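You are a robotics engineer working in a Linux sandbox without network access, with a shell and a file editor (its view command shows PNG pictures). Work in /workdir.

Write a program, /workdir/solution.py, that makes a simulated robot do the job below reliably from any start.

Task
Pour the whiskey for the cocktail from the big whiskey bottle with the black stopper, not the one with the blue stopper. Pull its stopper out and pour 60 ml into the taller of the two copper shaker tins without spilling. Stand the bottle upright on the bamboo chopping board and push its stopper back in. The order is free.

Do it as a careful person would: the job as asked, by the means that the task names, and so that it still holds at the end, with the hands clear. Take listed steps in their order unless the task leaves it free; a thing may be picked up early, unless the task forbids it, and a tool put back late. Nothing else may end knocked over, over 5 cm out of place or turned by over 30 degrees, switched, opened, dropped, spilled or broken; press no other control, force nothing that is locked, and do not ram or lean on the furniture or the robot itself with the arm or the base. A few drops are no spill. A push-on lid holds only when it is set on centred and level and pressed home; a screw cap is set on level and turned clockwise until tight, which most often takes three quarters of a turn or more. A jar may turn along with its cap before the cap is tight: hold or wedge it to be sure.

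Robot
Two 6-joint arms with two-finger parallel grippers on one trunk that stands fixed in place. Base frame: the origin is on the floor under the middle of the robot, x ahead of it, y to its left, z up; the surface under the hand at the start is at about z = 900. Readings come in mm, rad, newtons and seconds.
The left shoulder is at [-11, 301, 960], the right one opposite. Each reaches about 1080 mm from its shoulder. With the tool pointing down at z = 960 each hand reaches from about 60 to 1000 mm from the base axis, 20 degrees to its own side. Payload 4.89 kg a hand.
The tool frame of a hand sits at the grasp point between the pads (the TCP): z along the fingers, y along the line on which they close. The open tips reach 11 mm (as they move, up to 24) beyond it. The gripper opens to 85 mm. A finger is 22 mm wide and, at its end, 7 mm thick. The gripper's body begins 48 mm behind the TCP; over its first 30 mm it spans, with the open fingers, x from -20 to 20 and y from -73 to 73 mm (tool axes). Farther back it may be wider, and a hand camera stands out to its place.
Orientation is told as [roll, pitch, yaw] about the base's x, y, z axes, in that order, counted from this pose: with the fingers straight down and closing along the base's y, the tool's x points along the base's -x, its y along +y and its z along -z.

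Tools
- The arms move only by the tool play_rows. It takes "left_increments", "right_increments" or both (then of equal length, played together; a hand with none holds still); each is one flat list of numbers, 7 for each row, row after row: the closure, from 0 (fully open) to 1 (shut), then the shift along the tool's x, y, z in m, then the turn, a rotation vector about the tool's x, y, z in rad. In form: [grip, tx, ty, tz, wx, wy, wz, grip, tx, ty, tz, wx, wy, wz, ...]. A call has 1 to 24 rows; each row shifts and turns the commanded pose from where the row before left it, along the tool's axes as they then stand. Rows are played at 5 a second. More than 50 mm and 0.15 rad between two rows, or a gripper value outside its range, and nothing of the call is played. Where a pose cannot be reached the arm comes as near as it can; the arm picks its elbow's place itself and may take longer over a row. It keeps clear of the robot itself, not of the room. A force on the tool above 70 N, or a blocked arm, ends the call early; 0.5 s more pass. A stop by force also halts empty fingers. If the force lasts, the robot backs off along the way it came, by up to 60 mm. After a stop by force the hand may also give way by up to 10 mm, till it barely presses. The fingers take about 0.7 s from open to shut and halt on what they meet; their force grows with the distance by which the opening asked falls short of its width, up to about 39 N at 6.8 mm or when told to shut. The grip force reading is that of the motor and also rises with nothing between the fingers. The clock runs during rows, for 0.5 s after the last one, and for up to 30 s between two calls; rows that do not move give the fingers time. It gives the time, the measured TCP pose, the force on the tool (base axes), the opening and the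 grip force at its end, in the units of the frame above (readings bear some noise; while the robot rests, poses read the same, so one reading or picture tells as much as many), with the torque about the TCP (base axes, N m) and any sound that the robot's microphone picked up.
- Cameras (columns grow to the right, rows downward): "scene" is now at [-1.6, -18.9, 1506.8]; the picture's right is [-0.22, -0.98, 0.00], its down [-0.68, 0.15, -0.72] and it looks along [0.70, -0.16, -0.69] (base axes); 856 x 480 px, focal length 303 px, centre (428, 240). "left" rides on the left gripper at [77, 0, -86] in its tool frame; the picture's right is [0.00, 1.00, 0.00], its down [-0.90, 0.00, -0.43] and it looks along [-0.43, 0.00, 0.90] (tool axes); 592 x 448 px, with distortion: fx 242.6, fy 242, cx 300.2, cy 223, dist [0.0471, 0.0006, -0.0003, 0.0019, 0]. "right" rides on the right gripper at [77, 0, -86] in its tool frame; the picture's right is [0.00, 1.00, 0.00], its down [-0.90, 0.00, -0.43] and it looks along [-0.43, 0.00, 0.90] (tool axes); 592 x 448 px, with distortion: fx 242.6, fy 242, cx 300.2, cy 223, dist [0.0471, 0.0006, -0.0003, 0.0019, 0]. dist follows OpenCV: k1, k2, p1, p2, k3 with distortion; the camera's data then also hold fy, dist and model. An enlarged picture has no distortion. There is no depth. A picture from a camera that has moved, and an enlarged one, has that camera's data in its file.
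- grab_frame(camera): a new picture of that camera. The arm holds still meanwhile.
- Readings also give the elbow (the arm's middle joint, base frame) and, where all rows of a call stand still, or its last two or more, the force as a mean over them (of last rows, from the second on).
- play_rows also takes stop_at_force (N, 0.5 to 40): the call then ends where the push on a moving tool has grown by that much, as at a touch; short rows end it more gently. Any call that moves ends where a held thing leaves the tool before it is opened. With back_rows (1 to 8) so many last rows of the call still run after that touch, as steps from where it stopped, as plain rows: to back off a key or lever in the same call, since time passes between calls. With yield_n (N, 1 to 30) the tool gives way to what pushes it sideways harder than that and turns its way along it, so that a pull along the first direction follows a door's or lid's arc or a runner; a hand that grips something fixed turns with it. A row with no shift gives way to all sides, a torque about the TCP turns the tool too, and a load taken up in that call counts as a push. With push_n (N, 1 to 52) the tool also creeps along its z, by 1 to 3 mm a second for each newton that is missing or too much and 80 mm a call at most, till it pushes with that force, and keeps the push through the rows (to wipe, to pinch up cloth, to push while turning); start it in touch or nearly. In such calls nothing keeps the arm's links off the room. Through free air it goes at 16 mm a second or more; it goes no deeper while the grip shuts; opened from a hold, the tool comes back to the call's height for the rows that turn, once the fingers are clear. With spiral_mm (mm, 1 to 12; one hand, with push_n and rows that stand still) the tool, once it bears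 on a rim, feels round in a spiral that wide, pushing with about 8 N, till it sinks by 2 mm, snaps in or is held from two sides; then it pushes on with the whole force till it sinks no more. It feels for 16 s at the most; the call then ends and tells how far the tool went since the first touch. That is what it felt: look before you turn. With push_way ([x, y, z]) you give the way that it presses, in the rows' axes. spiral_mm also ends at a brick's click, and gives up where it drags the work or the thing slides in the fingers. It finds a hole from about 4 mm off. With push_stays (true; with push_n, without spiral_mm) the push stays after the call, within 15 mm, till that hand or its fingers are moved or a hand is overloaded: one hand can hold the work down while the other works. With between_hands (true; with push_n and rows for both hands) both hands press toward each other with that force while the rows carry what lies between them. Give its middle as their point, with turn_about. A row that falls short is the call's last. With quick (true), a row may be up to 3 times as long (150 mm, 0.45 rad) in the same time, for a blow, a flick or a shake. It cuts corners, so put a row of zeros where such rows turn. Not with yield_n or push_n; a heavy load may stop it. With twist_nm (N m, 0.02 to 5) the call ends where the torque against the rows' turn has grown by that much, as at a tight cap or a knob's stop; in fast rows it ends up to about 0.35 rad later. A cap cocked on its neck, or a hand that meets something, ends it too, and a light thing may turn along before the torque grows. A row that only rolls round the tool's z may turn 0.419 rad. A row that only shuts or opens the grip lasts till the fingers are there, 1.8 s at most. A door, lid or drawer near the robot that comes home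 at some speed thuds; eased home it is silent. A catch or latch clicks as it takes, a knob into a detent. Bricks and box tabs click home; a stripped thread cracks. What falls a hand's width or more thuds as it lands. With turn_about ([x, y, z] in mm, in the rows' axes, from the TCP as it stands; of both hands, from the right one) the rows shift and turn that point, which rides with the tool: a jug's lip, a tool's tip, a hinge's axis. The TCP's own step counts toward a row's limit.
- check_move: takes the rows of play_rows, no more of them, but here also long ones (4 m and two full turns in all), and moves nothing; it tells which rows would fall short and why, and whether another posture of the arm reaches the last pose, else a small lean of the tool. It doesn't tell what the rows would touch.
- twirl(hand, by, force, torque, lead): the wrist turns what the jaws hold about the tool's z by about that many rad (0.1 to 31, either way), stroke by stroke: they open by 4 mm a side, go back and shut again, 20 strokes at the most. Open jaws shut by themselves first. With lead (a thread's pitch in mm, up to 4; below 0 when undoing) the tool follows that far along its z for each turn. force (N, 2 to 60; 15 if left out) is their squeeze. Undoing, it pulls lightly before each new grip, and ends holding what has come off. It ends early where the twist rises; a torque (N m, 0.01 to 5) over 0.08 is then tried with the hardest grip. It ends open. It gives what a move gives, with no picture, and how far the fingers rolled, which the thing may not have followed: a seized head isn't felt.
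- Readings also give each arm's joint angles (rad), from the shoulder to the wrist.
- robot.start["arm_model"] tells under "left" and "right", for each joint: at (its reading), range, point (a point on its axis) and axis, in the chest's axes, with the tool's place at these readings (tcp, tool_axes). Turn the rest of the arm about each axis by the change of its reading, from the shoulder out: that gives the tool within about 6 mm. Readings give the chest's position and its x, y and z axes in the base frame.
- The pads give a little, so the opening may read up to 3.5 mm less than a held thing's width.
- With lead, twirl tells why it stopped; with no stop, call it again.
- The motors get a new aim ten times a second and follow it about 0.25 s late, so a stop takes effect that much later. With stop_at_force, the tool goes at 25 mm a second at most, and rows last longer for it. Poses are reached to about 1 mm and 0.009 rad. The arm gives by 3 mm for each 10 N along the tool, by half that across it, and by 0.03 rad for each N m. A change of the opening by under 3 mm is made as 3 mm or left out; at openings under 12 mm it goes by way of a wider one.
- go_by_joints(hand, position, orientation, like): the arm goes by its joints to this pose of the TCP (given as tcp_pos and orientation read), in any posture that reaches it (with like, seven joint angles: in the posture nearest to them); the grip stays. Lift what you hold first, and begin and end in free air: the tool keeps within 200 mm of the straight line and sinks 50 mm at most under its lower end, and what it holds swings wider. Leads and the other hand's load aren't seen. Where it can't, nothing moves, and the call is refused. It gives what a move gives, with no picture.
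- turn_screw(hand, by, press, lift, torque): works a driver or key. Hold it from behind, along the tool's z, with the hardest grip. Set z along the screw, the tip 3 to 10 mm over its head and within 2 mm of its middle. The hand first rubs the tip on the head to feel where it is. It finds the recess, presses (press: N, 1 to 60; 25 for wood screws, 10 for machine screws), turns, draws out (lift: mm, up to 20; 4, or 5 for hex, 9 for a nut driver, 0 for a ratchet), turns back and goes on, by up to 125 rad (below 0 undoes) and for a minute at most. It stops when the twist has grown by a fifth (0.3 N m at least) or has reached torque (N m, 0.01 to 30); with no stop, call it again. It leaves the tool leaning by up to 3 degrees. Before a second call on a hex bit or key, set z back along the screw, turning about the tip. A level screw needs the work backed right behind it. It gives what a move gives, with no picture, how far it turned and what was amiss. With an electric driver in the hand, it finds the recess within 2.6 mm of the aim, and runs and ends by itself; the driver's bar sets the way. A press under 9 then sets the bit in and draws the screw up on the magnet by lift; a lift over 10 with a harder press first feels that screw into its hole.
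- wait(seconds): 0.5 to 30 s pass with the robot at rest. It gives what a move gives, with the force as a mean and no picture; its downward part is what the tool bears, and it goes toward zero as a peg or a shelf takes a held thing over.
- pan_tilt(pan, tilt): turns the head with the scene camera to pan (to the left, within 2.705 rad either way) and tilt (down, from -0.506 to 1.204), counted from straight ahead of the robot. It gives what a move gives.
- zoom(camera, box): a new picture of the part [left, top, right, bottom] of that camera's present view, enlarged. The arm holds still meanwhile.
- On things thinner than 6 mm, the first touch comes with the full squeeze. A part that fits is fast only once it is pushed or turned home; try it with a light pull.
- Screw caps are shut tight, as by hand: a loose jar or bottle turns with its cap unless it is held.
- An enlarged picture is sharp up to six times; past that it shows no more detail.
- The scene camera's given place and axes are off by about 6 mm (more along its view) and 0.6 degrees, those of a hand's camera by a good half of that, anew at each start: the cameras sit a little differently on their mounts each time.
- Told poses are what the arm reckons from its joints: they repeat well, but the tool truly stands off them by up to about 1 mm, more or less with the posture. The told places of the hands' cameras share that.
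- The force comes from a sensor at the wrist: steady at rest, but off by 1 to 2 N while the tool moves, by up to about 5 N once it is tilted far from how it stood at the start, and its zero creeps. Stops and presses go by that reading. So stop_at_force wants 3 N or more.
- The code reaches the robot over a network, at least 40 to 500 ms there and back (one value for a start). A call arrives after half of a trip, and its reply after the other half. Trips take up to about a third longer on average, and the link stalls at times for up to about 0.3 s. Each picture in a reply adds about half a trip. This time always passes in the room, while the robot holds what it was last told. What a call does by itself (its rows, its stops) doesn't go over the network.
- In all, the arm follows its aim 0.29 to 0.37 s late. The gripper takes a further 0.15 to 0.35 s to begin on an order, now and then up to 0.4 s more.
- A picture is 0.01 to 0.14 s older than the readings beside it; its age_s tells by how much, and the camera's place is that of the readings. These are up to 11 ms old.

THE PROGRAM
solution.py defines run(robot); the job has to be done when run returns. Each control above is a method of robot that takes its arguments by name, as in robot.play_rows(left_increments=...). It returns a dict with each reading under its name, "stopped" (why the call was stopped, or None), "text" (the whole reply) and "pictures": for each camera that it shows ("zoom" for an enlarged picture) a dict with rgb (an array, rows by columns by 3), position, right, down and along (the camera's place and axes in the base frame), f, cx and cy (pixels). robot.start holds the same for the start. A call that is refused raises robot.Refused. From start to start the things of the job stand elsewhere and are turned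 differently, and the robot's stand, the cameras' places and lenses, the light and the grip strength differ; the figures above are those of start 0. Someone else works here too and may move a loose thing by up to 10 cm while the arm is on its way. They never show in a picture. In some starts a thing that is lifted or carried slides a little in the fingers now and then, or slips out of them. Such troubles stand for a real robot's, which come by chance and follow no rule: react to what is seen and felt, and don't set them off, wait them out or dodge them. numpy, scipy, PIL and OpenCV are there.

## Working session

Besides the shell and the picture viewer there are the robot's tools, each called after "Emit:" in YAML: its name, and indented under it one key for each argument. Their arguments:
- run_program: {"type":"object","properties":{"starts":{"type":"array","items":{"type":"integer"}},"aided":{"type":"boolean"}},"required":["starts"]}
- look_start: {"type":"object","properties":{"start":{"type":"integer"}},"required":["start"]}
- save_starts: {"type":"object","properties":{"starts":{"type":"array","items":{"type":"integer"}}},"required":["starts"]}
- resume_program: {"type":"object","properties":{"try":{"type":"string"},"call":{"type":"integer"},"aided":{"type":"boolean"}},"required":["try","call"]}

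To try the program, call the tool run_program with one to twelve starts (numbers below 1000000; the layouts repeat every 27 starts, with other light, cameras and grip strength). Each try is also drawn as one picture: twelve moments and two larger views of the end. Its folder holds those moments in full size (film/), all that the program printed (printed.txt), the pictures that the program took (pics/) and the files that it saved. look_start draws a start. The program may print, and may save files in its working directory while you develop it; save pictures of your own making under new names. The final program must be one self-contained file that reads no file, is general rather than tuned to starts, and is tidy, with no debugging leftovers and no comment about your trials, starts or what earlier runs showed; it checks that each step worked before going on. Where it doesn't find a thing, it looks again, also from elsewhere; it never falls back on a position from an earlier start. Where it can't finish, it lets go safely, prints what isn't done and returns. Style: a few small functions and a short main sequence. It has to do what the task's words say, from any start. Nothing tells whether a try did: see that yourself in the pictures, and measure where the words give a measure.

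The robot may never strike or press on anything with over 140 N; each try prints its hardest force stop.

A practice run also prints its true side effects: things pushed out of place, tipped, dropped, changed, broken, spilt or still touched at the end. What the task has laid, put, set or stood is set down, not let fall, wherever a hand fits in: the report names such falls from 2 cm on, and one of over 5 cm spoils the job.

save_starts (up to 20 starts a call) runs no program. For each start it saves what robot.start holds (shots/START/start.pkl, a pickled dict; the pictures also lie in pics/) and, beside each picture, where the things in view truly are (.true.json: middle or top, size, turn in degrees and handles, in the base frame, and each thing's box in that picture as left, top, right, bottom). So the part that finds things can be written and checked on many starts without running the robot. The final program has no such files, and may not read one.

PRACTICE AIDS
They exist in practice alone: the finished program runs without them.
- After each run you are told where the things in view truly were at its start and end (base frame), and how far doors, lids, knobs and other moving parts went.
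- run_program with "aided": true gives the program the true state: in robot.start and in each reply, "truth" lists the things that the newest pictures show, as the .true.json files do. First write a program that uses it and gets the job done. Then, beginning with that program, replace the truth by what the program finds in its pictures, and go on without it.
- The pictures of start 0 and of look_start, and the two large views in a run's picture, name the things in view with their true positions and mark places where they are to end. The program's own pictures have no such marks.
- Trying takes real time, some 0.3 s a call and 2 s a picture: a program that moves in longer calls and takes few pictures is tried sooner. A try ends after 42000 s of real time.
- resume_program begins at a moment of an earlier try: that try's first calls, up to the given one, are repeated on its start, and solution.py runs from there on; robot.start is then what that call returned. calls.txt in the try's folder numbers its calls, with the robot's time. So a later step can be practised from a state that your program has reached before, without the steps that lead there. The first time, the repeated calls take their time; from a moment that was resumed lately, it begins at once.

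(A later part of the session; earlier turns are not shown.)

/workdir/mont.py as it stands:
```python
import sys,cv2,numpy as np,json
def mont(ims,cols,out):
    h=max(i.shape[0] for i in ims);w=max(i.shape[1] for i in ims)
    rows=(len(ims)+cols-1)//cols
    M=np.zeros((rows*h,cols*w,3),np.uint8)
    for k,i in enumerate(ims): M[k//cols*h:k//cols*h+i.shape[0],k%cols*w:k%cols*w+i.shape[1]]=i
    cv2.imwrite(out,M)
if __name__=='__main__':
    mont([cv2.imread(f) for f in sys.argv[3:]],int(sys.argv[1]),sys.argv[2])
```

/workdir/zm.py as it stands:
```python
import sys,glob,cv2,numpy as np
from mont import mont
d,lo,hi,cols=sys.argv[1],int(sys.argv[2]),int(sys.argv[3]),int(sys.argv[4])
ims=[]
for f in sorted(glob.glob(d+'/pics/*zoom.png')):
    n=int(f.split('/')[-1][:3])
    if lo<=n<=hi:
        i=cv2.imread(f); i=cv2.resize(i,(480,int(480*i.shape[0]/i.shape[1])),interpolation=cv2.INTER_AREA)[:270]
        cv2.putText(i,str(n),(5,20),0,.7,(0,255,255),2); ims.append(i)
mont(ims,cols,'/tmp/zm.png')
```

Emit:
run_program:
  starts: [224,225,226,227,228,229,230,231,232,233,234,235]

```text
start 224: the program ran to its end; ended at 277 s after 156 calls; force stops 0; side effects: none; picture: runs/053_start224/film.png
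truly, at the start (base frame, mm): rye whiskey bottle middle [650.0, -139.0, 1029.0], turned 129.0 degrees; large copper shaker tin middle [447.0, -226.0, 988.0], turned 90.0 degrees; chopping board top [528.0, 143.0, 918.0], turned 88.0 degrees; cork stopper middle [650.0, -139.0, 1158.0], turned 129.0 degrees; bitters cap middle [570.0, -145.0, 1062.0], turned 112.0 degrees; half-lifted orange peel middle [568.0, 163.0, 968.0], turned 90.0 degrees; cork stopper middle [754.0, -208.0, 1158.0], turned 142.0 degrees; part-peeled orange middle [541.0, 187.0, 955.0], turned 90.0 degrees
truly, at the end (base frame, mm): rye whiskey bottle middle [486.0, 49.0, 1047.0], turned 120.0 degrees; large copper shaker tin middle [447.0, -226.0, 988.0], turned 90.0 degrees; cork stopper middle [486.0, 49.0, 1176.0], turned 120.0 degrees; part-peeled orange middle [541.0, 187.0, 955.0], turned 90.0 degrees; half-lifted orange peel middle [568.0, 163.0, 968.0], turned 90.0 degrees; bamboo chopping board middle [528.0, 143.0, 909.0], turned 88.0 degrees; orange peel middle [601.0, 152.0, 923.0]; torn orange end middle [482.0, -67.0, 917.0], turned 90.0 degrees; bitters cap middle [570.0, -145.0, 1062.0], turned 112.0 degrees; bitters bottle middle [570.0, -145.0, 984.0], turned 112.0 degrees; tall copper jigger middle [550.0, -515.0, 961.0], turned 90.0 degrees; black muddler middle [540.0, -625.0, 1004.0], turned 90.0 degrees; small copper shaker tin middle [425.0, -565.0, 964.0], turned 90.0 degrees; cork stopper middle [754.0, -208.0, 1158.0], turned 142.0 degrees
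truly, parts that move: syrup pump slides from 0 (shut) to 13 (open) mm: -0 at the start, -0 to -0 on the way, -0 at the end
Measured out: 62 ml.

start 225: the program ran to its end; ended at 454 s after 260 calls; force stops 0; side effects: none; picture: runs/053_start225/film.png
truly, at the start (base frame, mm): rye whiskey bottle middle [776.0, 48.0, 1029.0], turned 54.0 degrees; large copper shaker tin middle [431.0, -141.0, 988.0], turned -22.0 degrees; chopping board top [528.0, 192.0, 918.0], turned 88.0 degrees; bitters cap middle [570.0, -96.0, 1062.0], turned 112.0 degrees; half-lifted orange peel middle [568.0, 213.0, 968.0], turned 90.0 degrees; part-peeled orange middle [541.0, 237.0, 955.0], turned 90.0 degrees; bitters bottle middle [570.0, -96.0, 984.0], turned 112.0 degrees; bamboo chopping board middle [528.0, 192.0, 909.0], turned 88.0 degrees; torn orange end middle [482.0, -17.0, 917.0], turned 90.0 degrees; cork stopper middle [754.0, -159.0, 1158.0], turned 142.0 degrees; orange peel middle [601.0, 201.0, 923.0]; cork stopper middle [776.0, 48.0, 1158.0], turned 54.0 degrees; gilt glass mug middle [586.0, -294.0, 946.0], turned 18.0 degrees
truly, at the end (base frame, mm): rye whiskey bottle middle [439.0, 127.0, 1047.0], turned 100.0 degrees; large copper shaker tin middle [431.0, -141.0, 988.0], turned -22.0 degrees; cork stopper middle [439.0, 127.0, 1176.0], turned 111.0 degrees; part-peeled orange middle [541.0, 237.0, 955.0], turned 90.0 degrees; half-lifted orange peel middle [568.0, 213.0, 968.0], turned 90.0 degrees; bamboo chopping board middle [528.0, 192.0, 909.0], turned 88.0 degrees; orange peel middle [601.0, 201.0, 923.0]; bitters cap middle [570.0, -96.0, 1062.0], turned 112.0 degrees; bitters bottle middle [570.0, -96.0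, 984.0], turned 112.0 degrees; black muddler middle [540.0, -575.0, 1004.0], turned 90.0 degrees; small copper shaker tin middle [425.0, -515.0, 964.0], turned 90.0 degrees; tall copper jigger middle [550.0, -465.0, 961.0], turned 90.0 degrees
Trouble: the bottle has slid far in the fingers
Trouble: the bottle has slid far in the fingers
Measured out: 62 ml.

start 226: the program ran to its end; ended at 300 s after 145 calls; force stops 0; side effects: none; picture: runs/053_start226/film.png
truly, at the start (base frame, mm): rye whiskey bottle middle [846.0, -5.0, 1029.0], turned 66.0 degrees; large copper shaker tin middle [459.0, -274.0, 988.0], turned -137.0 degrees; chopping board top [578.0, 143.0, 918.0], turned 88.0 degrees; bitters cap middle [620.0, -145.0, 1062.0], turned 112.0 degrees; part-peeled orange middle [591.0, 188.0, 955.0], turned 90.0 degrees; half-lifted orange peel middle [618.0, 163.0, 968.0], turned 90.0 degrees; bamboo chopping board middle [578.0, 143.0, 909.0], turned 88.0 degrees; torn orange end middle [532.0, -67.0, 917.0], turned 90.0 degrees
truly, at the end (base frame, mm): rye whiskey bottle middle [484.0, 51.0, 1047.0], turned 101.0 degrees; large copper shaker tin middle [459.0, -274.0, 988.0], turned -137.0 degrees; chopping board top [578.0, 143.0, 918.0], turned 88.0 degrees; cork stopper middle [484.0, 51.0, 1176.0], turned 100.0 degrees; part-peeled orange middle [591.0, 187.0, 955.0], turned 90.0 degrees; half-lifted orange peel middle [618.0, 163.0, 968.0], turned 90.0 degrees; bamboo chopping board middle [578.0, 143.0, 909.0], turned 88.0 degrees; orange peel middle [651.0, 152.0, 923.0]; torn orange end middle [532.0, -67.0, 917.0], turned 90.0 degrees; bitters cap middle [620.0, -145.0, 1062.0], turned 112.0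 degrees; bitters bottle middle [620.0, -145.0, 984.0], turned 112.0 degrees; small copper shaker tin middle [475.0, -565.0, 964.0], turned 90.0 degrees; tall copper jigger middle [600.0, -515.0, 961.0], turned 90.0 degrees; black muddler middle [590.0, -625.0, 1004.0], turned 90.0 degrees
truly, parts that move: syrup pump slides from 0 (shut) to 13 (open) mm: -0 at the start, -0 to -0 on the way, -0 at the end
Measured out: 58 ml.

start 227: the program ran to its end; ended at 342 s after 172 calls; force stops 0; side effects: none; picture: runs/053_start227/film.png
truly, at the start (base frame, mm): rye whiskey bottle middle [838.0, -49.0, 1029.0], turned -107.0 degrees; large copper shaker tin middle [493.0, -171.0, 988.0], turned -64.0 degrees; chopping board top [578.0, 142.0, 918.0], turned 88.0 degrees; bitters cap middle [620.0, -146.0, 1062.0], turned 112.0 degrees; part-peeled orange middle [591.0, 187.0, 955.0], turned 90.0 degrees; half-lifted orange peel middle [618.0, 163.0, 968.0], turned 90.0 degrees; bamboo chopping board middle [578.0, 142.0, 909.0], turned 88.0 degrees; bitters bottle middle [620.0, -146.0, 984.0], turned 112.0 degrees; torn orange end middle [532.0, -67.0, 917.0], turned 90.0 degrees
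truly, at the end (base frame, mm): rye whiskey bottle middle [494.0, 66.0, 1047.0], turned -75.0 degrees; large copper shaker tin middle [493.0, -171.0, 988.0], turned -64.0 degrees; chopping board top [578.0, 142.0, 918.0], turned 88.0 degrees; cork stopper middle [494.0, 66.0, 1176.0], turned -83.0 degrees; part-peeled orange middle [591.0, 187.0, 955.0], turned 90.0 degrees; half-lifted orange peel middle [618.0, 163.0, 968.0], turned 90.0 degrees; bamboo chopping board middle [578.0, 142.0, 909.0], turned 88.0 degrees; orange peel middle [651.0, 151.0, 923.0]; torn orange end middle [532.0, -67.0, 917.0], turned 90.0 degrees; bitters cap middle [620.0, -146.0, 1062.0], turned 112.0 degrees; bitters bottle middle [620.0, -146.0, 984.0], turned 112.0 degrees; small copper shaker tin middle [475.0, -565.0, 964.0], turned 90.0 degrees; tall copper jigger middle [600.0, -515.0, 961.0], turned 90.0 degrees; black muddler middle [590.0, -625.0, 1004.0], turned 90.0 degrees
truly, parts that move: syrup pump slides from 0 (shut) to 13 (open) mm: -0 at the start, -0 to -0 on the way, -0 at the end
Measured out: 60 ml.

start 228: the program ran to its end; ended at 285 s after 161 calls; force stops 0; side effects: none; picture: runs/053_start228/film.png
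truly, at the start (base frame, mm): rye whiskey bottle middle [827.0, -10.0, 1029.0], turned -129.0 degrees; large copper shaker tin middle [449.0, -295.0, 988.0], turned -104.0 degrees; chopping board top [578.0, 93.0, 918.0], turned 88.0 degrees; bitters cap middle [620.0, -195.0, 1062.0], turned 112.0 degrees; bitters bottle middle [620.0, -195.0, 984.0], turned 112.0 degrees; torn orange end middle [532.0, -117.0, 917.0], turned 90.0 degrees; cork stopper middle [804.0, -258.0, 1158.0], turned 142.0 degrees; part-peeled orange middle [591.0, 138.0, 955.0], turned 90.0 degrees; half-lifted orange peel middle [618.0, 113.0, 968.0], turned 90.0 degrees; gilt glass mug middle [637.0, -394.0, 946.0], turned 18.0 degrees
truly, at the end (base frame, mm): rye whiskey bottle middle [497.0, 8.0, 1047.0], turned -90.0 degrees; large copper shaker tin middle [449.0, -295.0, 988.0], turned -104.0 degrees; chopping board top [578.0, 93.0, 918.0], turned 88.0 degrees; cork stopper middle [497.0, 8.0, 1176.0], turned -88.0 degrees; part-peeled orange middle [591.0, 137.0, 955.0], turned 90.0 degrees; half-lifted orange peel middle [618.0, 113.0, 968.0], turned 90.0 degrees; bamboo chopping board middle [578.0, 93.0, 909.0], turned 88.0 degrees; orange peel middle [651.0, 102.0, 923.0]; torn orange end middle [532.0, -117.0, 917.0], turned 90.0 degrees; bitters cap middle [620.0, -195.0, 1062.0], turned 112.0 degrees; bitters bottle middle [620.0, -195.0, 984.0], turned 112.0 degrees; small copper shaker tin middle [475.0, -615.0, 964.0], turned 90.0 degrees; tall copper jigger middle [600.0, -565.0, 961.0], turned 90.0 degrees
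truly, parts that move: syrup pump slides from 0 (shut) to 13 (open) mm: -0 at the start, -0 to -0 on the way, -0 at the end
Measured out: 60 ml.

start 229: the program ran to its end; ended at 401 s after 219 calls; force stops 0; side effects: none; picture: runs/053_start229/film.png
truly, at the start (base frame, mm): rye whiskey bottle middle [840.0, -114.0, 1029.0], turned 85.0 degrees; large copper shaker tin middle [450.0, -285.0, 988.0], turned -125.0 degrees; chopping board top [578.0, 92.0, 918.0], turned 88.0 degrees; part-peeled orange middle [591.0, 137.0, 955.0], turned 90.0 degrees; bitters cap middle [620.0, -196.0, 1062.0], turned 112.0 degrees; half-lifted orange peel middle [618.0, 113.0, 968.0], turned 90.0 degrees; bamboo chopping board middle [578.0, 92.0, 909.0], turned 88.0 degrees
truly, at the end (base frame, mm): rye whiskey bottle middle [473.0, 8.0, 1047.0], turned 120.0 degrees; large copper shaker tin middle [450.0, -285.0, 988.0], turned -125.0 degrees; chopping board top [578.0, 92.0, 918.0], turned 88.0 degrees; cork stopper middle [473.0, 8.0, 1176.0], turned 110.0 degrees; part-peeled orange middle [591.0, 137.0, 955.0], turned 90.0 degrees; half-lifted orange peel middle [618.0, 113.0, 968.0], turned 90.0 degrees; bamboo chopping board middle [578.0, 92.0, 909.0], turned 88.0 degrees; orange peel middle [651.0, 101.0, 923.0]; torn orange end middle [532.0, -117.0, 917.0], turned 90.0 degrees; bitters cap middle [620.0, -196.0, 1062.0], turned 112.0 degrees; bitters bottle middle [620.0, -196.0, 984.0], turned 112.0 degrees; small copper shaker tin middle [475.0, -615.0, 964.0], turned 90.0 degrees; tall copper jigger middle [600.0, -565.0, 961.0], turned 90.0 degrees
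truly, parts that move: syrup pump slides from 0 (shut) to 13 (open) mm: -0 at the start, -0 to -0 on the way, -0 at the end
Trouble: the bottle has slid far in the fingers
Trouble: the cork did not find the mouth
Measured out: 60 ml.

start 230: the program ran to its end; ended at 352 s after 161 calls; force stops 0; side effects: none; picture: runs/053_start230/film.png
truly, at the start (base frame, mm): rye whiskey bottle middle [723.0, -96.0, 1029.0], turned 7.0 degrees; large copper shaker tin middle [412.0, -244.0, 988.0], turned 20.0 degrees; chopping board top [478.0, 93.0, 918.0], turned 88.0 degrees; bitters cap middle [520.0, -195.0, 1062.0], turned 112.0 degrees; half-lifted orange peel middle [518.0, 113.0, 968.0], turned 90.0 degrees; part-peeled orange middle [491.0, 137.0, 955.0], turned 90.0 degrees; cork stopper middle [704.0, -258.0, 1158.0], turned 142.0 degrees; bamboo chopping board middle [478.0, 93.0, 909.0], turned 88.0 degrees; cork stopper middle [723.0, -96.0, 1158.0], turned 7.0 degrees; bitters bottle middle [520.0, -195.0, 984.0], turned 112.0 degrees; orange peel middle [551.0, 102.0, 923.0]
truly, at the end (base frame, mm): rye whiskey bottle middle [485.0, 6.0, 1047.0], turned -50.0 degrees; large copper shaker tin middle [412.0, -244.0, 988.0], turned 20.0 degrees; cork stopper middle [485.0, 6.0, 1176.0], turned -44.0 degrees; half-lifted orange peel middle [518.0, 113.0, 968.0], turned 90.0 degrees; part-peeled orange middle [491.0, 138.0, 955.0], turned 90.0 degrees; bamboo chopping board middle [478.0, 93.0, 909.0], turned 88.0 degrees; orange peel middle [551.0, 102.0, 923.0]; torn orange end middle [432.0, -117.0, 917.0], turned 90.0 degrees; bitters cap middle [520.0, -195.0, 1062.0], turned 112.0 degrees; bitters bottle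 middle [520.0, -195.0, 984.0], turned 112.0 degrees; cork stopper middle [704.0, -258.0, 1158.0], turned 142.0 degrees; tall copper jigger middle [500.0, -565.0, 961.0], turned 90.0 degrees; black muddler middle [490.0, -675.0, 1004.0], turned 90.0 degrees
truly, parts that move: syrup pump slides from 0 (shut) to 13 (open) mm: -0 at the start, -0 to -0 on the way, -0 at the end
Measured out: 68 ml.

start 231: the program ran to its end; ended at 293 s after 156 calls; force stops 0; side effects: none; picture: runs/053_start231/film.png
truly, at the start (base frame, mm): rye whiskey bottle middle [650.0, -89.0, 1029.0], turned 129.0 degrees; large copper shaker tin middle [422.0, -133.0, 988.0], turned -46.0 degrees; chopping board top [528.0, 192.0, 918.0], turned 88.0 degrees; bitters cap middle [570.0, -96.0, 1062.0], turned 112.0 degrees; cork stopper middle [650.0, -89.0, 1158.0], turned 129.0 degrees; half-lifted orange peel middle [568.0, 213.0, 968.0], turned 90.0 degrees; bitters bottle middle [570.0, -96.0, 984.0], turned 112.0 degrees; part-peeled orange middle [541.0, 237.0, 955.0], turned 90.0 degrees; torn orange end middle [482.0, -17.0, 917.0], turned 90.0 degrees; bamboo chopping board middle [528.0, 192.0, 909.0], turned 88.0 degrees; cork stopper middle [754.0, -159.0, 1158.0], turned 142.0 degrees; orange peel middle [601.0, 201.0, 923.0]; gilt rocks glass middle [435.0, -400.0, 946.0], turned 110.0 degrees; gilt glass mug middle [586.0, -294.0, 946.0], turned 18.0 degrees
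truly, at the end (base frame, mm): rye whiskey bottle middle [490.0, 93.0, 1047.0], turned 120.0 degrees; large copper shaker tin middle [422.0, -133.0, 988.0], turned -46.0 degrees; cork stopper middle [490.0, 93.0, 1176.0], turned 118.0 degrees; part-peeled orange middle [541.0, 237.0, 955.0], turned 90.0 degrees; half-lifted orange peel middle [568.0, 213.0, 968.0], turned 90.0 degrees; bamboo chopping board middle [528.0, 192.0, 909.0], turned 88.0 degrees; orange peel middle [601.0, 201.0, 923.0]; torn orange end middle [482.0, -17.0, 917.0], turned 90.0 degrees; bitters cap middle [570.0, -96.0, 1062.0], turned 112.0 degrees; bitters bottle middle [570.0, -96.0, 984.0], turned 112.0 degrees; black muddler middle [540.0, -575.0, 1004.0], turned 90.0 degrees; small copper shaker tin middle [425.0, -515.0, 964.0], turned 90.0 degrees; tall copper jigger middle [550.0, -465.0, 961.0], turned 90.0 degrees
Measured out: 62 ml.

start 232: the program ran to its end; ended at 292 s after 162 calls; force stops 0; side effects: none; picture: runs/053_start232/film.png
truly, at the start (base frame, mm): rye whiskey bottle middle [794.0, -12.0, 1029.0], turned 6.0 degrees; large copper shaker tin middle [456.0, -272.0, 988.0], turned 95.0 degrees; chopping board top [528.0, 142.0, 918.0], turned 88.0 degrees; bitters cap middle [570.0, -146.0, 1062.0], turned 112.0 degrees; cork stopper middle [754.0, -209.0, 1158.0], turned 142.0 degrees; bitters bottle middle [570.0, -146.0, 984.0], turned 112.0 degrees; half-lifted orange peel middle [568.0, 163.0, 968.0], turned 90.0 degrees; part-peeled orange middle [541.0, 187.0, 955.0], turned 90.0 degrees; gilt glass mug middle [586.0, -344.0, 946.0], turned 18.0 degrees; bamboo chopping board middle [528.0, 142.0, 909.0], turned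 88.0 degrees; torn orange end middle [482.0, -67.0, 917.0], turned 90.0 degrees; gilt rocks glass middle [435.0, -450.0, 946.0], turned 110.0 degrees; orange peel middle [601.0, 151.0, 923.0]; wheat whiskey bottle middle [754.0, -209.0, 1029.0], turned 142.0 degrees
truly, at the end (base frame, mm): rye whiskey bottle middle [531.0, 46.0, 1047.0], turned -50.0 degrees; large copper shaker tin middle [456.0, -272.0, 988.0], turned 95.0 degrees; cork stopper middle [531.0, 46.0, 1176.0], turned -58.0 degrees; half-lifted orange peel middle [568.0, 163.0, 968.0], turned 90.0 degrees; part-peeled orange middle [541.0, 187.0, 955.0], turned 90.0 degrees; bamboo chopping board middle [528.0, 142.0, 909.0], turned 88.0 degrees; orange peel middle [601.0, 152.0, 923.0]; torn orange end middle [482.0, -67.0, 917.0], turned 90.0 degrees; bitters cap middle [570.0, -146.0, 1062.0], turned 112.0 degrees; bitters bottle middle [570.0, -146.0, 984.0], turned 112.0 degrees; tall copper jigger middle [550.0, -515.0, 961.0], turned 90.0 degrees; black muddler middle [540.0, -625.0, 1004.0], turned 90.0 degrees; small copper shaker tin middle [425.0, -565.0, 964.0], turned 90.0 degrees; cork stopper middle [754.0, -209.0, 1158.0], turned 142.0 degrees
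truly, parts that move: syrup pump slides from 0 (shut) to 13 (open) mm: -0 at the start, -0 to -0 on the way, -0 at the end
Measured out: 61 ml.

start 233: the program ran to its end; ended at 324 s after 193 calls; force stops 0; side effects: none; picture: runs/053_start233/film.png
truly, at the start (base frame, mm): rye whiskey bottle middle [939.0, -155.0, 1029.0], turned 131.0 degrees; large copper shaker tin middle [490.0, -234.0, 988.0], turned 159.0 degrees; chopping board top [578.0, 142.0, 918.0], turned 88.0 degrees; part-peeled orange middle [591.0, 187.0, 955.0], turned 90.0 degrees; half-lifted orange peel middle [618.0, 163.0, 968.0], turned 90.0 degrees; bitters cap middle [620.0, -146.0, 1062.0], turned 112.0 degrees; bamboo chopping board middle [578.0, 142.0, 909.0], turned 88.0 degrees; torn orange end middle [532.0, -67.0, 917.0], turned 90.0 degrees
truly, at the end (base frame, mm): rye whiskey bottle middle [487.0, 76.0, 1047.0], turned 120.0 degrees; large copper shaker tin middle [490.0, -234.0, 988.0], turned 159.0 degrees; chopping board top [578.0, 142.0, 918.0], turned 88.0 degrees; cork stopper middle [487.0, 76.0, 1176.0], turned 111.0 degrees; part-peeled orange middle [591.0, 187.0, 955.0], turned 90.0 degrees; half-lifted orange peel middle [618.0, 163.0, 968.0], turned 90.0 degrees; bamboo chopping board middle [578.0, 142.0, 909.0], turned 88.0 degrees; orange peel middle [651.0, 151.0, 923.0]; torn orange end middle [532.0, -67.0, 917.0], turned 90.0 degrees; bitters cap middle [620.0, -146.0, 1062.0], turned 112.0 degrees; bitters bottle middle [620.0, -146.0, 984.0], turned 112.0 degrees; small copper shaker tin middle [475.0, -565.0, 964.0], turned 90.0 degrees; tall copper jigger middle [600.0, -515.0, 961.0], turned 90.0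 degrees; black muddler middle [590.0, -625.0, 1004.0], turned 90.0 degrees; gilt rocks glass middle [485.0, -450.0, 946.0], turned 110.0 degrees
truly, parts that move: syrup pump slides from 0 (shut) to 13 (open) mm: -0 at the start, -0 to -0 on the way, -0 at the end
Measured out: 62 ml.

start 234: the program ran to its end; ended at 279 s after 139 calls; force stops 0; side effects: none; picture: runs/053_start234/film.png
truly, at the start (base frame, mm): rye whiskey bottle middle [600.0, -89.0, 1029.0], turned 129.0 degrees; large copper shaker tin middle [367.0, -188.0, 988.0], turned 35.0 degrees; chopping board top [478.0, 193.0, 918.0], turned 88.0 degrees; cork stopper middle [600.0, -89.0, 1158.0], turned 129.0 degrees; bitters cap middle [520.0, -95.0, 1062.0], turned 112.0 degrees; cork stopper middle [704.0, -158.0, 1158.0], turned 142.0 degrees; half-lifted orange peel middle [518.0, 213.0, 968.0], turned 90.0 degrees; part-peeled orange middle [491.0, 237.0, 955.0], turned 90.0 degrees; bitters bottle middle [520.0, -95.0, 984.0], turned 112.0 degrees; torn orange end middle [432.0, -17.0, 917.0], turned 90.0 degrees; bamboo chopping board middle [478.0, 193.0, 909.0], turned 88.0 degrees
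truly, at the end (base frame, mm): rye whiskey bottle middle [461.0, 96.0, 1047.0], turned 120.0 degrees; large copper shaker tin middle [367.0, -188.0, 988.0], turned 35.0 degrees; cork stopper middle [461.0, 96.0, 1176.0], turned 120.0 degrees; part-peeled orange middle [491.0, 237.0, 955.0], turned 90.0 degrees; half-lifted orange peel middle [518.0, 213.0, 968.0], turned 90.0 degrees; bamboo chopping board middle [478.0, 193.0, 909.0], turned 88.0 degrees; orange peel middle [551.0, 202.0, 923.0]; torn orange end middle [432.0, -17.0, 917.0], turned 90.0 degrees; bitters cap middle [520.0, -95.0, 1062.0], turned 112.0 degrees; bitters bottle middle [520.0, -95.0, 984.0], turned 112.0 degrees; black muddler middle [490.0, -575.0, 1004.0], turned 90.0 degrees; tall copper jigger middle [500.0, -465.0, 961.0], turned 90.0 degrees; small copper shaker tin middle [375.0, -515.0, 964.0], turned 90.0 degrees; cork stopper middle [704.0, -158.0, 1158.0], turned 142.0 degrees
truly, parts that move: syrup pump slides from 0 (shut) to 13 (open) mm: -0 at the start, -0 to -0 on the way, -0 at the end
Measured out: 58 ml.

start 235: the program ran to its end; ended at 265 s after 153 calls; force stops 0; side effects: none; picture: runs/053_start235/film.png
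truly, at the start (base frame, mm): rye whiskey bottle middle [650.0, -139.0, 1029.0], turned 129.0 degrees; large copper shaker tin middle [437.0, -232.0, 988.0], turned 127.0 degrees; chopping board top [528.0, 142.0, 918.0], turned 88.0 degrees; bitters cap middle [570.0, -146.0, 1062.0], turned 112.0 degrees; cork stopper middle [650.0, -139.0, 1158.0], turned 129.0 degrees; bitters bottle middle [570.0, -146.0, 984.0], turned 112.0 degrees; cork stopper middle [754.0, -209.0, 1158.0], turned 142.0 degrees; gilt rocks glass middle [435.0, -450.0, 946.0], turned 110.0 degrees; gilt glass mug middle [586.0, -344.0, 946.0], turned 18.0 degrees; torn orange end middle [482.0, -67.0, 917.0], turned 90.0 degrees; tall copper jigger middle [550.0, -515.0, 961.0], turned 90.0 degrees; half-lifted orange peel middle [568.0, 163.0, 968.0], turned 90.0 degrees; small copper shaker tin middle [425.0, -565.0, 964.0], turned 90.0 degrees; part-peeled orange middle [541.0, 187.0, 955.0], turned 90.0 degrees
truly, at the end (base frame, mm): rye whiskey bottle middle [483.0, 38.0, 1047.0], turned 120.0 degrees; large copper shaker tin middle [437.0, -232.0, 988.0], turned 127.0 degrees; cork stopper middle [483.0, 38.0, 1176.0], turned 120.0 degrees; part-peeled orange middle [541.0, 187.0, 955.0], turned 90.0 degrees; half-lifted orange peel middle [568.0, 163.0, 968.0], turned 90.0 degrees; bamboo chopping board middle [528.0, 142.0, 909.0], turned 88.0 degrees; orange peel middle [601.0, 151.0, 923.0]; torn orange end middle [482.0, -67.0, 917.0], turned 90.0 degrees; bitters cap middle [570.0, -146.0, 1062.0], turned 112.0 degrees; bitters bottle middle [570.0, -146.0, 984.0], turned 112.0 degrees; tall copper jigger middle [550.0, -515.0, 961.0], turned 90.0 degrees; black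 muddler middle [540.0, -625.0, 1004.0], turned 90.0 degrees; small copper shaker tin middle [425.0, -565.0, 964.0], turned 90.0 degrees; cork stopper middle [754.0, -209.0, 1158.0], turned 142.0 degrees; gilt rocks glass middle [435.0, -450.0, 946.0], turned 110.0 degrees
truly, parts that move: syrup pump slides from 0 (shut) to 13 (open) mm: -0 at the start, -0 to -0 on the way, -0 at the end
Measured out: 61 ml.
```

```bash
cd /workdir && cmp solution.py final_v4.py && echo same; cat offline.py; cat runs/053_start230/calls.txt | cut -c1-170 | sed -n 60,135p; python3 zm.py runs/053_start230 60 150 4
```

```text
same
import sys,glob,re
from dev import pic,np
import final as S
np.set_printoptions(precision=1,suppress=True,legacy='1.25')
def go(d,tin):
    class R: start={'pictures':{n:pic(f'{d}/pics/000_{n}') for n in ('scene','left','right')}}
    cam=S.Cameras(R); scale=None; full=None
    for f in sorted(glob.glob(d+'/pics/*zoom.png')):
        p=cam.balanced('scene',pic(f)); n=f.split('/')[-1][:3]
        if np.linalg.norm(p['position']-[0,0,1520])>120: continue
        u=np.array([p['rgb'].shape[1]/2-p['cx'],p['rgb'].shape[0]/2-p['cy']])/p['f']; ray=p['along']+u[0]*p['right']+u[1]*p['down']
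        try:
            if abs(ray[2])<.2 and p['f']<700 and abs(ray[1])<.1:
                foot=S.SHOW_AT.copy(); neck=foot+S.UP*S.BAND_Z
                band=S.find_band(p,neck+np.cross(S.UP,S.sideways(p,neck))*S.BAND_WIDTH/2,60)[0]
                edges=S.find_outline(p,foot,(25,60)); off=(band-foot)@S.sideways(p,foot)-edges.mean()
                scale=scale or S.outline_width(0,foot[0]-p['position'][0])/np.ptp(edges)
                ull=scale*(band[2]-S.find_level(p,foot,edges[0]+.45*off)); full=full or ull
                print(n,'show ull %.2f ml %.1f lean %.1f'%(ull,(ull-full)*4.8,np.degrees(-off/(S.BAND_Z-42))),'band',band-neck,'edges',edges,'flow %.2f'%S.flow_tilt(ull))
            elif ray[2]<-.5 and full:
                b=S.pose(tin-S.heading(-90)*S.TIN_RADIUS+S.UP*38,-90,68)@S.pose(-S.UP*(S.MOUTH_Z-34))
                print(n,'   tilt lean %.2f'%S.find_lean(p,b,9), 'f %.0f'%p['f'])
        except Exception as e: print(n,'x',e)
go(sys.argv[1],np.array([float(sys.argv[2]),float(sys.argv[3]),1076]))
60 134.3 s pan_tilt
61 134.8 s grab_frame
62 135.4 s zoom
63 139.8 s play_rows
64 141.6 s pan_tilt
65 142.0 s grab_frame
66 143.7 s wait
67 144.2 s zoom
68 146.2 s play_rows
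69 147.7 s pan_tilt
70 148.1 s grab_frame
71 149.9 s wait
72 150.5 s zoom
73 154.9 s play_rows
74 155.4 s grab_frame
75 159.2 s play_rows
76 161.3 s pan_tilt
77 161.8 s grab_frame
78 162.6 s zoom
79 164.0 s grab_frame
80 169.8 s play_rows
81 171.4 s pan_tilt
82 171.8 s grab_frame
83 172.5 s zoom
84 176.2 s play_rows
85 180.6 s play_rows
86 182.8 s pan_tilt
87 183.2 s grab_frame
88 185.0 s wait
89 185.5 s zoom
90 190.1 s play_rows
91 190.6 s grab_frame
92 194.2 s play_rows
93 196.4 s pan_tilt
94 196.9 s grab_frame
95 197.7 s zoom
96 198.8 s grab_frame
97 204.6 s play_rows
98 206.0 s pan_tilt
99 206.5 s grab_frame
100 207.3 s zoom
101 211.1 s play_rows
102 215.4 s play_rows
103 217.4 s pan_tilt
104 217.9 s grab_frame
105 219.8 s wait
106 220.3 s zoom
107 224.7 s play_rows
108 225.1 s grab_frame
109 228.7 s play_rows
110 230.8 s pan_tilt
111 231.2 s grab_frame
112 231.9 s zoom
113 233.2 s grab_frame
114 239.1 s play_rows
115 240.6 s pan_tilt
116 241.2 s grab_frame
117 241.9 s zoom
118 245.8 s play_rows
119 250.0 s play_rows
120 252.1 s pan_tilt
121 252.6 s grab_frame
122 254.3 s wait
123 254.8 s zoom
124 260.5 s play_rows
125 261.9 s wait
126 266.6 s play_rows
127 271.4 s play_rows
128 273.0 s play_rows
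129 274.6 s wait
130 277.8 s play_rows
131 279.5 s play_rows
132 281.6 s play_rows
133 283.9 s play_rows
134 286.2 s play_rows
135 286.7 s grab_frame
```

View /workdir/runs/053_start230/film.png

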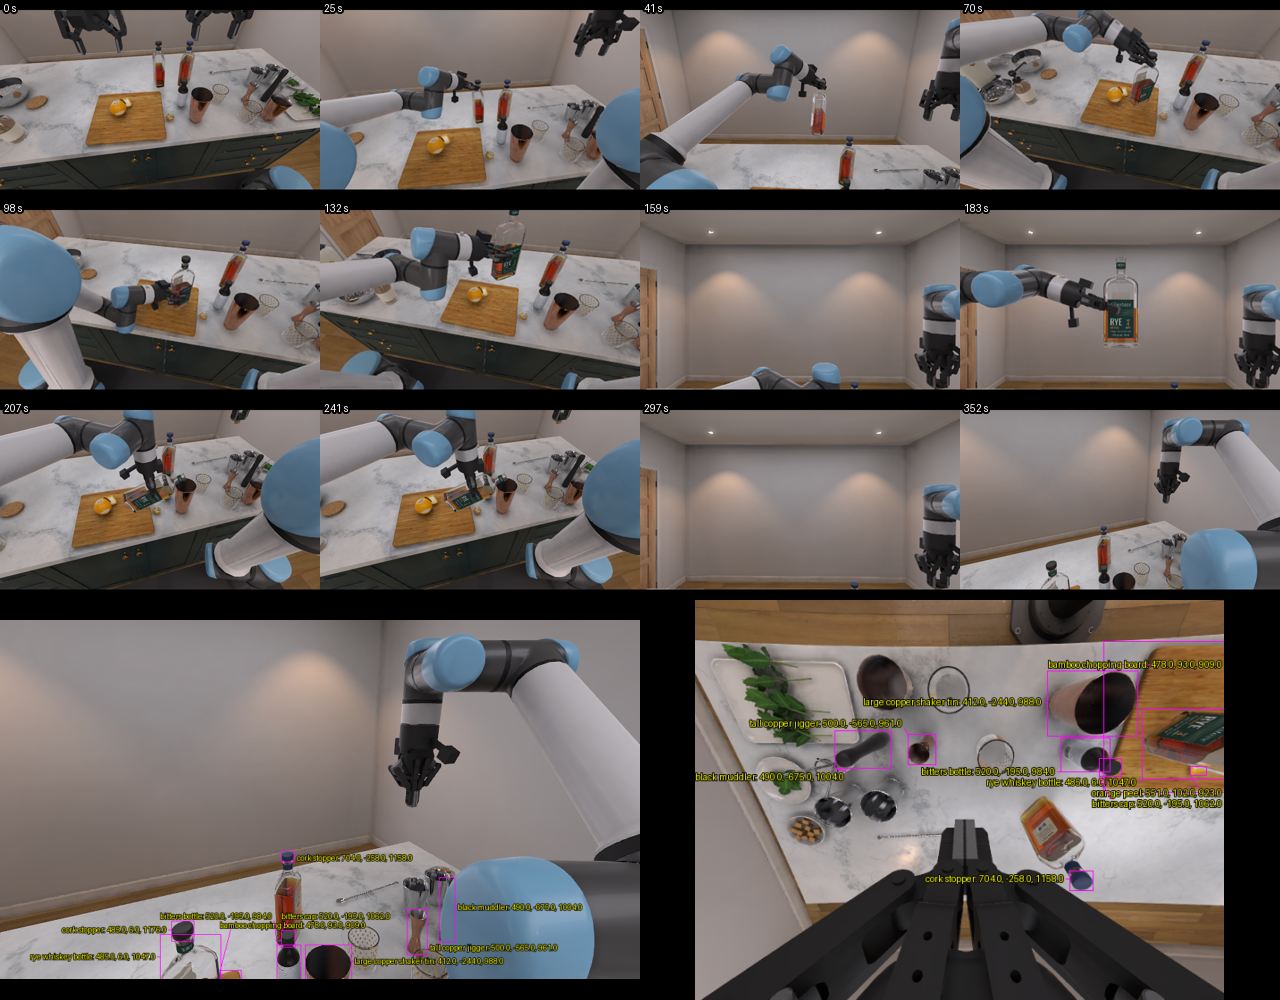

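```bash
cd /workdir && for a in "224 447 -226" "225 431 -141" "226 459 -274" "227 493 -171" "228 449 -295" "229 450 -285" "230 412 -244" "231 422 -133" "232 456 -272" "233 490 -234" "234 367 -188" "235 437 -232"; do set -- $a; echo == $1; python3 offline.py runs/053_start$1 $2 $3; done 2>&1 | cut -c1-150; python3 zm.py runs/053_start230 60 125 4
```

```text
== 224
083 show ull 103.70 ml 0.0 lean 0.1 band [-14.3  -0.1   0.2] edges [-53.   53.7] flow 82.17
090    tilt lean -0.50 f 1297
096    tilt lean 0.20 f 1297
103 show ull 112.85 ml 43.9 lean 0.3 band [-14.3  -1.6  -0.9] edges [-53.7  52.5] flow 83.91
110    tilt lean -0.40 f 1297
115    tilt lean 0.20 f 1297
122 show ull 115.01 ml 54.3 lean 0.1 band [-14.2  -1.8  -0.9] edges [-54.7  51.8] flow 84.32
129    tilt lean -0.20 f 1297
134    tilt lean 0.20 f 1297
140 show ull 116.51 ml 61.5 lean 0.2 band [-14.2  -1.7  -1.1] edges [-54.2  52. ] flow 84.61
== 225
095 show ull 110.28 ml 0.0 lean -0.4 band [-14.3  -1.1 -27.8] edges [-56.9  52.1] flow 83.42
100 show ull 110.29 ml 0.0 lean -0.1 band [-14.3  -2.8  -3.8] edges [-57.9  51.4] flow 83.42
148 show ull 110.39 ml 0.5 lean -0.4 band [-14.2  -5.1  -3.2] edges [-60.9  48.1] flow 83.44
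154    tilt lean -0.70 f 1274
159    tilt lean 0.00 f 1274
165 show ull 119.09 ml 42.3 lean 0.3 band [-14.2 -10.8 -11.1] edges [-64.5  44.6] flow 85.10
170 show ull 119.09 ml 42.3 lean 0.4 band [-14.2  -5.3  -4. ] edges [-58.4  50.5] flow 85.10
176    tilt lean -0.80 f 1268
181    tilt lean 0.00 f 1268
187 show ull 121.34 ml 53.1 lean 0.4 band [-14.3  -8.8  -5.9] edges [-61.7  47.2] flow 85.53
229 show ull 121.51 ml 53.9 lean -0.4 band [-14.2  -4.2  -3.8] edges [-59.8  48.5] flow 85.56
235    tilt lean -1.00 f 1274
240    tilt lean 0.30 f 1274
246 show ull 123.07 ml 61.4 lean 0.2 band [-14.2  -9.6  -5.7] edges [-63.2  45.5] flow 85.86
== 226
092 show ull 104.16 ml 0.0 lean -0.5 band [-14.2  -1.4 -10.4] edges [-54.9  48.9] flow 82.26
099    tilt lean -0.20 f 1324
105    tilt lean 0.30 f 1333
112 show ull 113.49 ml 44.8 lean 0.1 band [-14.2  -3.5 -13.1] edges [-55.4  49. ] flow 84.03
119    tilt lean 0.20 f 1326
124    tilt lean 0.50 f 1333
131 show ull 116.16 ml 57.6 lean 0.1 band [-14.2  -3.9 -13.5] edges [-55.5  48.4] flow 84.54
== 227
091 x the whiskey's level is not to be seen
096 show ull 84.63 ml 0.0 lean -0.4 band [-14.2  -2.9  12.6] edges [-57.2  48.7] flow 78.53
103    tilt lean 0.30 f 1358
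109    tilt lean -0.10 f 1361
116 show ull 90.10 ml 26.2 lean -0.5 band [-14.2   1.3   9.2] edges [-53.7  52.7] flow 79.58
123    tilt lean 0.40 f 1361
128    tilt lean -0.50 f 1361
134 show ull 94.44 ml 47.1 lean -0.4 band [-14.3  -2.3   5.3] edges [-56.8  49.6] flow 80.40
141    tilt lean -1.00 f 1358
146    tilt lean -0.10 f 1361
152 show ull 96.79 ml 58.4 lean -0.7 band [-14.2  -9.1   0.9] edges [-64.7  41.9] flow 80.85
157 show ull 96.89 ml 58.8 lean -0.1 band [-14.2   1.    8.5] edges [-52.5  54. ] flow 80.87
== 228
088 show ull 102.42 ml 0.0 lean -0.3 band [-14.2  -0.6   1.4] edges [-54.6  51.6] flow 81.92
095    tilt lean -0.30 f 1333
101    tilt lean 0.00 f 1326
108 show ull 110.59 ml 39.2 lean 0.2 band [-14.2   0.5   0.4] edges [-52.1  54.1] flow 83.48
115    tilt lean -0.30 f 1333
120    tilt lean -0.10 f 1333
127 show ull 113.88 ml 55.0 lean 0.0 band [-14.2   0.7   0.2] edges [-52.3  54. ] flow 84.10
134    tilt lean -0.40 f 1333
139    tilt lean 0.30 f 1333
145 show ull 114.83 ml 59.5 lean -0.1 band [-14.2   0.3  -0.6] edges [-53.1  53.2] flow 84.29
== 229
090 show ull 92.70 ml 0.0 lean 0.9 band [-14.2  -7.3   0.8] edges [-59.   50.2] flow 80.07
097    tilt lean -0.90 f 1323
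103    tilt lean -0.40 f 1323
110 show ull 98.03 ml 25.6 lean 0.9 band [-14.2  -4.5   2.2] edges [-55.7  53. ] flow 81.09
117    tilt lean -1.50 f 1323
122    tilt lean 0.10 f 1323
129 show ull 104.08 ml 54.6 lean 0.3 band [-14.2  -4.3   2.2] edges [-57.5  51.1] flow 82.24
172 show ull 104.88 ml 58.4 lean 0.6 band [-14.3   1.4  -0.2] edges [-51.   57.8] flow 82.39
178    tilt lean -0.30 f 1329
183    tilt lean 0.00 f 1329
189 show ull 105.44 ml 61.2 lean 0.3 band [-14.2  -1.9   2.1] edges [-55.3  53.4] flow 82.50
== 230
085 show ull 119.52 ml 0.0 lean 1.5 band [-14.2  -6.7  -3.4] edges [-54.6  51.3] flow 85.18
090 show ull 119.54 ml 0.1 lean 0.2 band [-14.2  -4.    3.8] edges [-56.2  49.8] flow 85.18
097    tilt lean -0.20 f 1251
103    tilt lean 0.00 f 1251
110 show ull 125.64 ml 29.4 lean 0.2 band [-14.2  -3.1   3.6] edges [-55.5  50.4] flow 86.35
117    tilt lean -0.30 f 1251
122    tilt lean -0.40 f 1251
129 show ull 131.21 ml 56.1 lean -0.1 band [-14.2  -3.5   3.2] edges [-57.1  49.5] flow 87.41
136    tilt lean -0.60 f 1251
141    tilt lean 0.40 f 1251
147 show ull 134.11 ml 70.0 lean 0.0 band [-14.2  -2.5   5. ] edges [-55.5  50.7] flow 87.96
== 231
083 show ull 85.69 ml 0.0 lean -0.6 band [-14.2   0.7  -0.3] edges [-53.9  51.5] flow 78.74
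090    tilt lean -0.40 f 1253
096    tilt lean 0.10 f 1253
103 show ull 95.45 ml 46.9 lean 0.3 band [-14.2  -6.4  -1.3] edges [-58.2  47.3] flow 80.60
110    tilt lean 0.00 f 1241
115    tilt lean 0.10 f 1247
122 show ull 97.33 ml 55.9 lean 0.2 band [-14.2  -7.1  -1.8] edges [-59.1  46.6] flow 80.95
129    tilt lean -0.30 f 1241
134    tilt lean 0.20 f 1247
140 show ull 98.52 ml 61.6 lean 0.3 band [-14.2  -6.2  -0.9] edges [-57.8  47.5] flow 81.18
== 232
087 show ull 115.59 ml 0.0 lean 1.8 band [-14.3  -9.6  -1.4] edges [-55.4  48.3] flow 84.43
092 show ull 116.03 ml 2.1 lean 0.0 band [-14.3  -4.1   7.6] edges [-55.9  47.9] flow 84.52
099    tilt lean -0.10 f 1324
105    tilt lean 0.00 f 1330
112 show ull 121.60 ml 28.8 lean -1.6 band [-14.3  -2.4   4.1] edges [-59.6  44.2] flow 85.58
119    tilt lean -0.20 f 1330
124    tilt lean 0.00 f 1324
131 show ull 126.91 ml 54.3 lean -0.3 band [-14.3  -2.8   7.3] edges [-55.4  48. ] flow 86.59
138    tilt lean -0.10 f 1320
143    tilt lean 0.30 f 1324
149 show ull 129.97 ml 69.0 lean 0.1 band [-14.2  -5.1   5.8] edges [-56.8  47.5] flow 87.17
== 233
112 x the whiskey's level is not to be seen
117 show ull 89.37 ml 0.0 lean -0.1 band [-14.3   7.5   6. ] edges [-47.4  61.8] flow 79.44
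124    tilt lean -0.50 f 1371
129    tilt lean 0.20 f 1371
136 show ull 97.72 ml 40.0 lean -0.0 band [-14.2   6.3   0.6] edges [-48.5  60.9] flow 81.03
143    tilt lean -0.30 f 1371
148    tilt lean -0.10 f 1371
154 show ull 100.48 ml 53.3 lean 0.5 band [-14.3   6.1  -1.4] edges [-46.8  62.6] flow 81.55
161    tilt lean -0.60 f 1367
166    tilt lean 0.00 f 1371
172 show ull 101.71 ml 59.2 lean 2.2 band [-14.2   3.5  -4.8] edges [-43.7  65.9] flow 81.79
177 show ull 101.97 ml 60.5 lean 0.0 band [-14.2   9.    3.3] edges [-45.7  63.9] flow 81.84
== 234
084 show ull 104.40 ml 0.0 lean -0.2 band [-14.2  -4.2   5.5] edges [-58.   48.2] flow 82.30
091    tilt lean 0.30 f 1177
097    tilt lean 0.10 f 1177
104 show ull 111.18 ml 32.5 lean -0.2 band [-14.3  -3.8   5.4] edges [-57.1  48.4] flow 83.59
111    tilt lean 0.10 f 1177
116    tilt lean 0.50 f 1169
123 show ull 116.20 ml 56.6 lean 0.5 band [-14.2  -4.5   5.6] edges [-55.9  50.1] flow 84.55
== 235
083 show ull 121.56 ml 0.0 lean 0.0 band [-14.2  -6.1  -2.1] edges [-59.9  47.9] flow 85.57
090    tilt lean -0.10 f 1286
096    tilt lean -0.20 f 1286
103 show ull 128.72 ml 34.4 lean -0.1 band [-14.3  -6.1  -2.1] edges [-60.3  47.3] flow 86.93
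110    tilt lean -0.10 f 1292
115    tilt lean -0.10 f 1292
122 show ull 133.08 ml 55.3 lean 0.0 band [-14.3  -6.   -1.9] edges [-59.7  48. ] flow 87.76
129    tilt lean -0.10 f 1286
134    tilt lean -0.10 f 1286
140 show ull 134.31 ml 61.2 lean 0.1 band [-14.2  -5.6  -1.9] edges [-59.   48.7] flow 88.00
```

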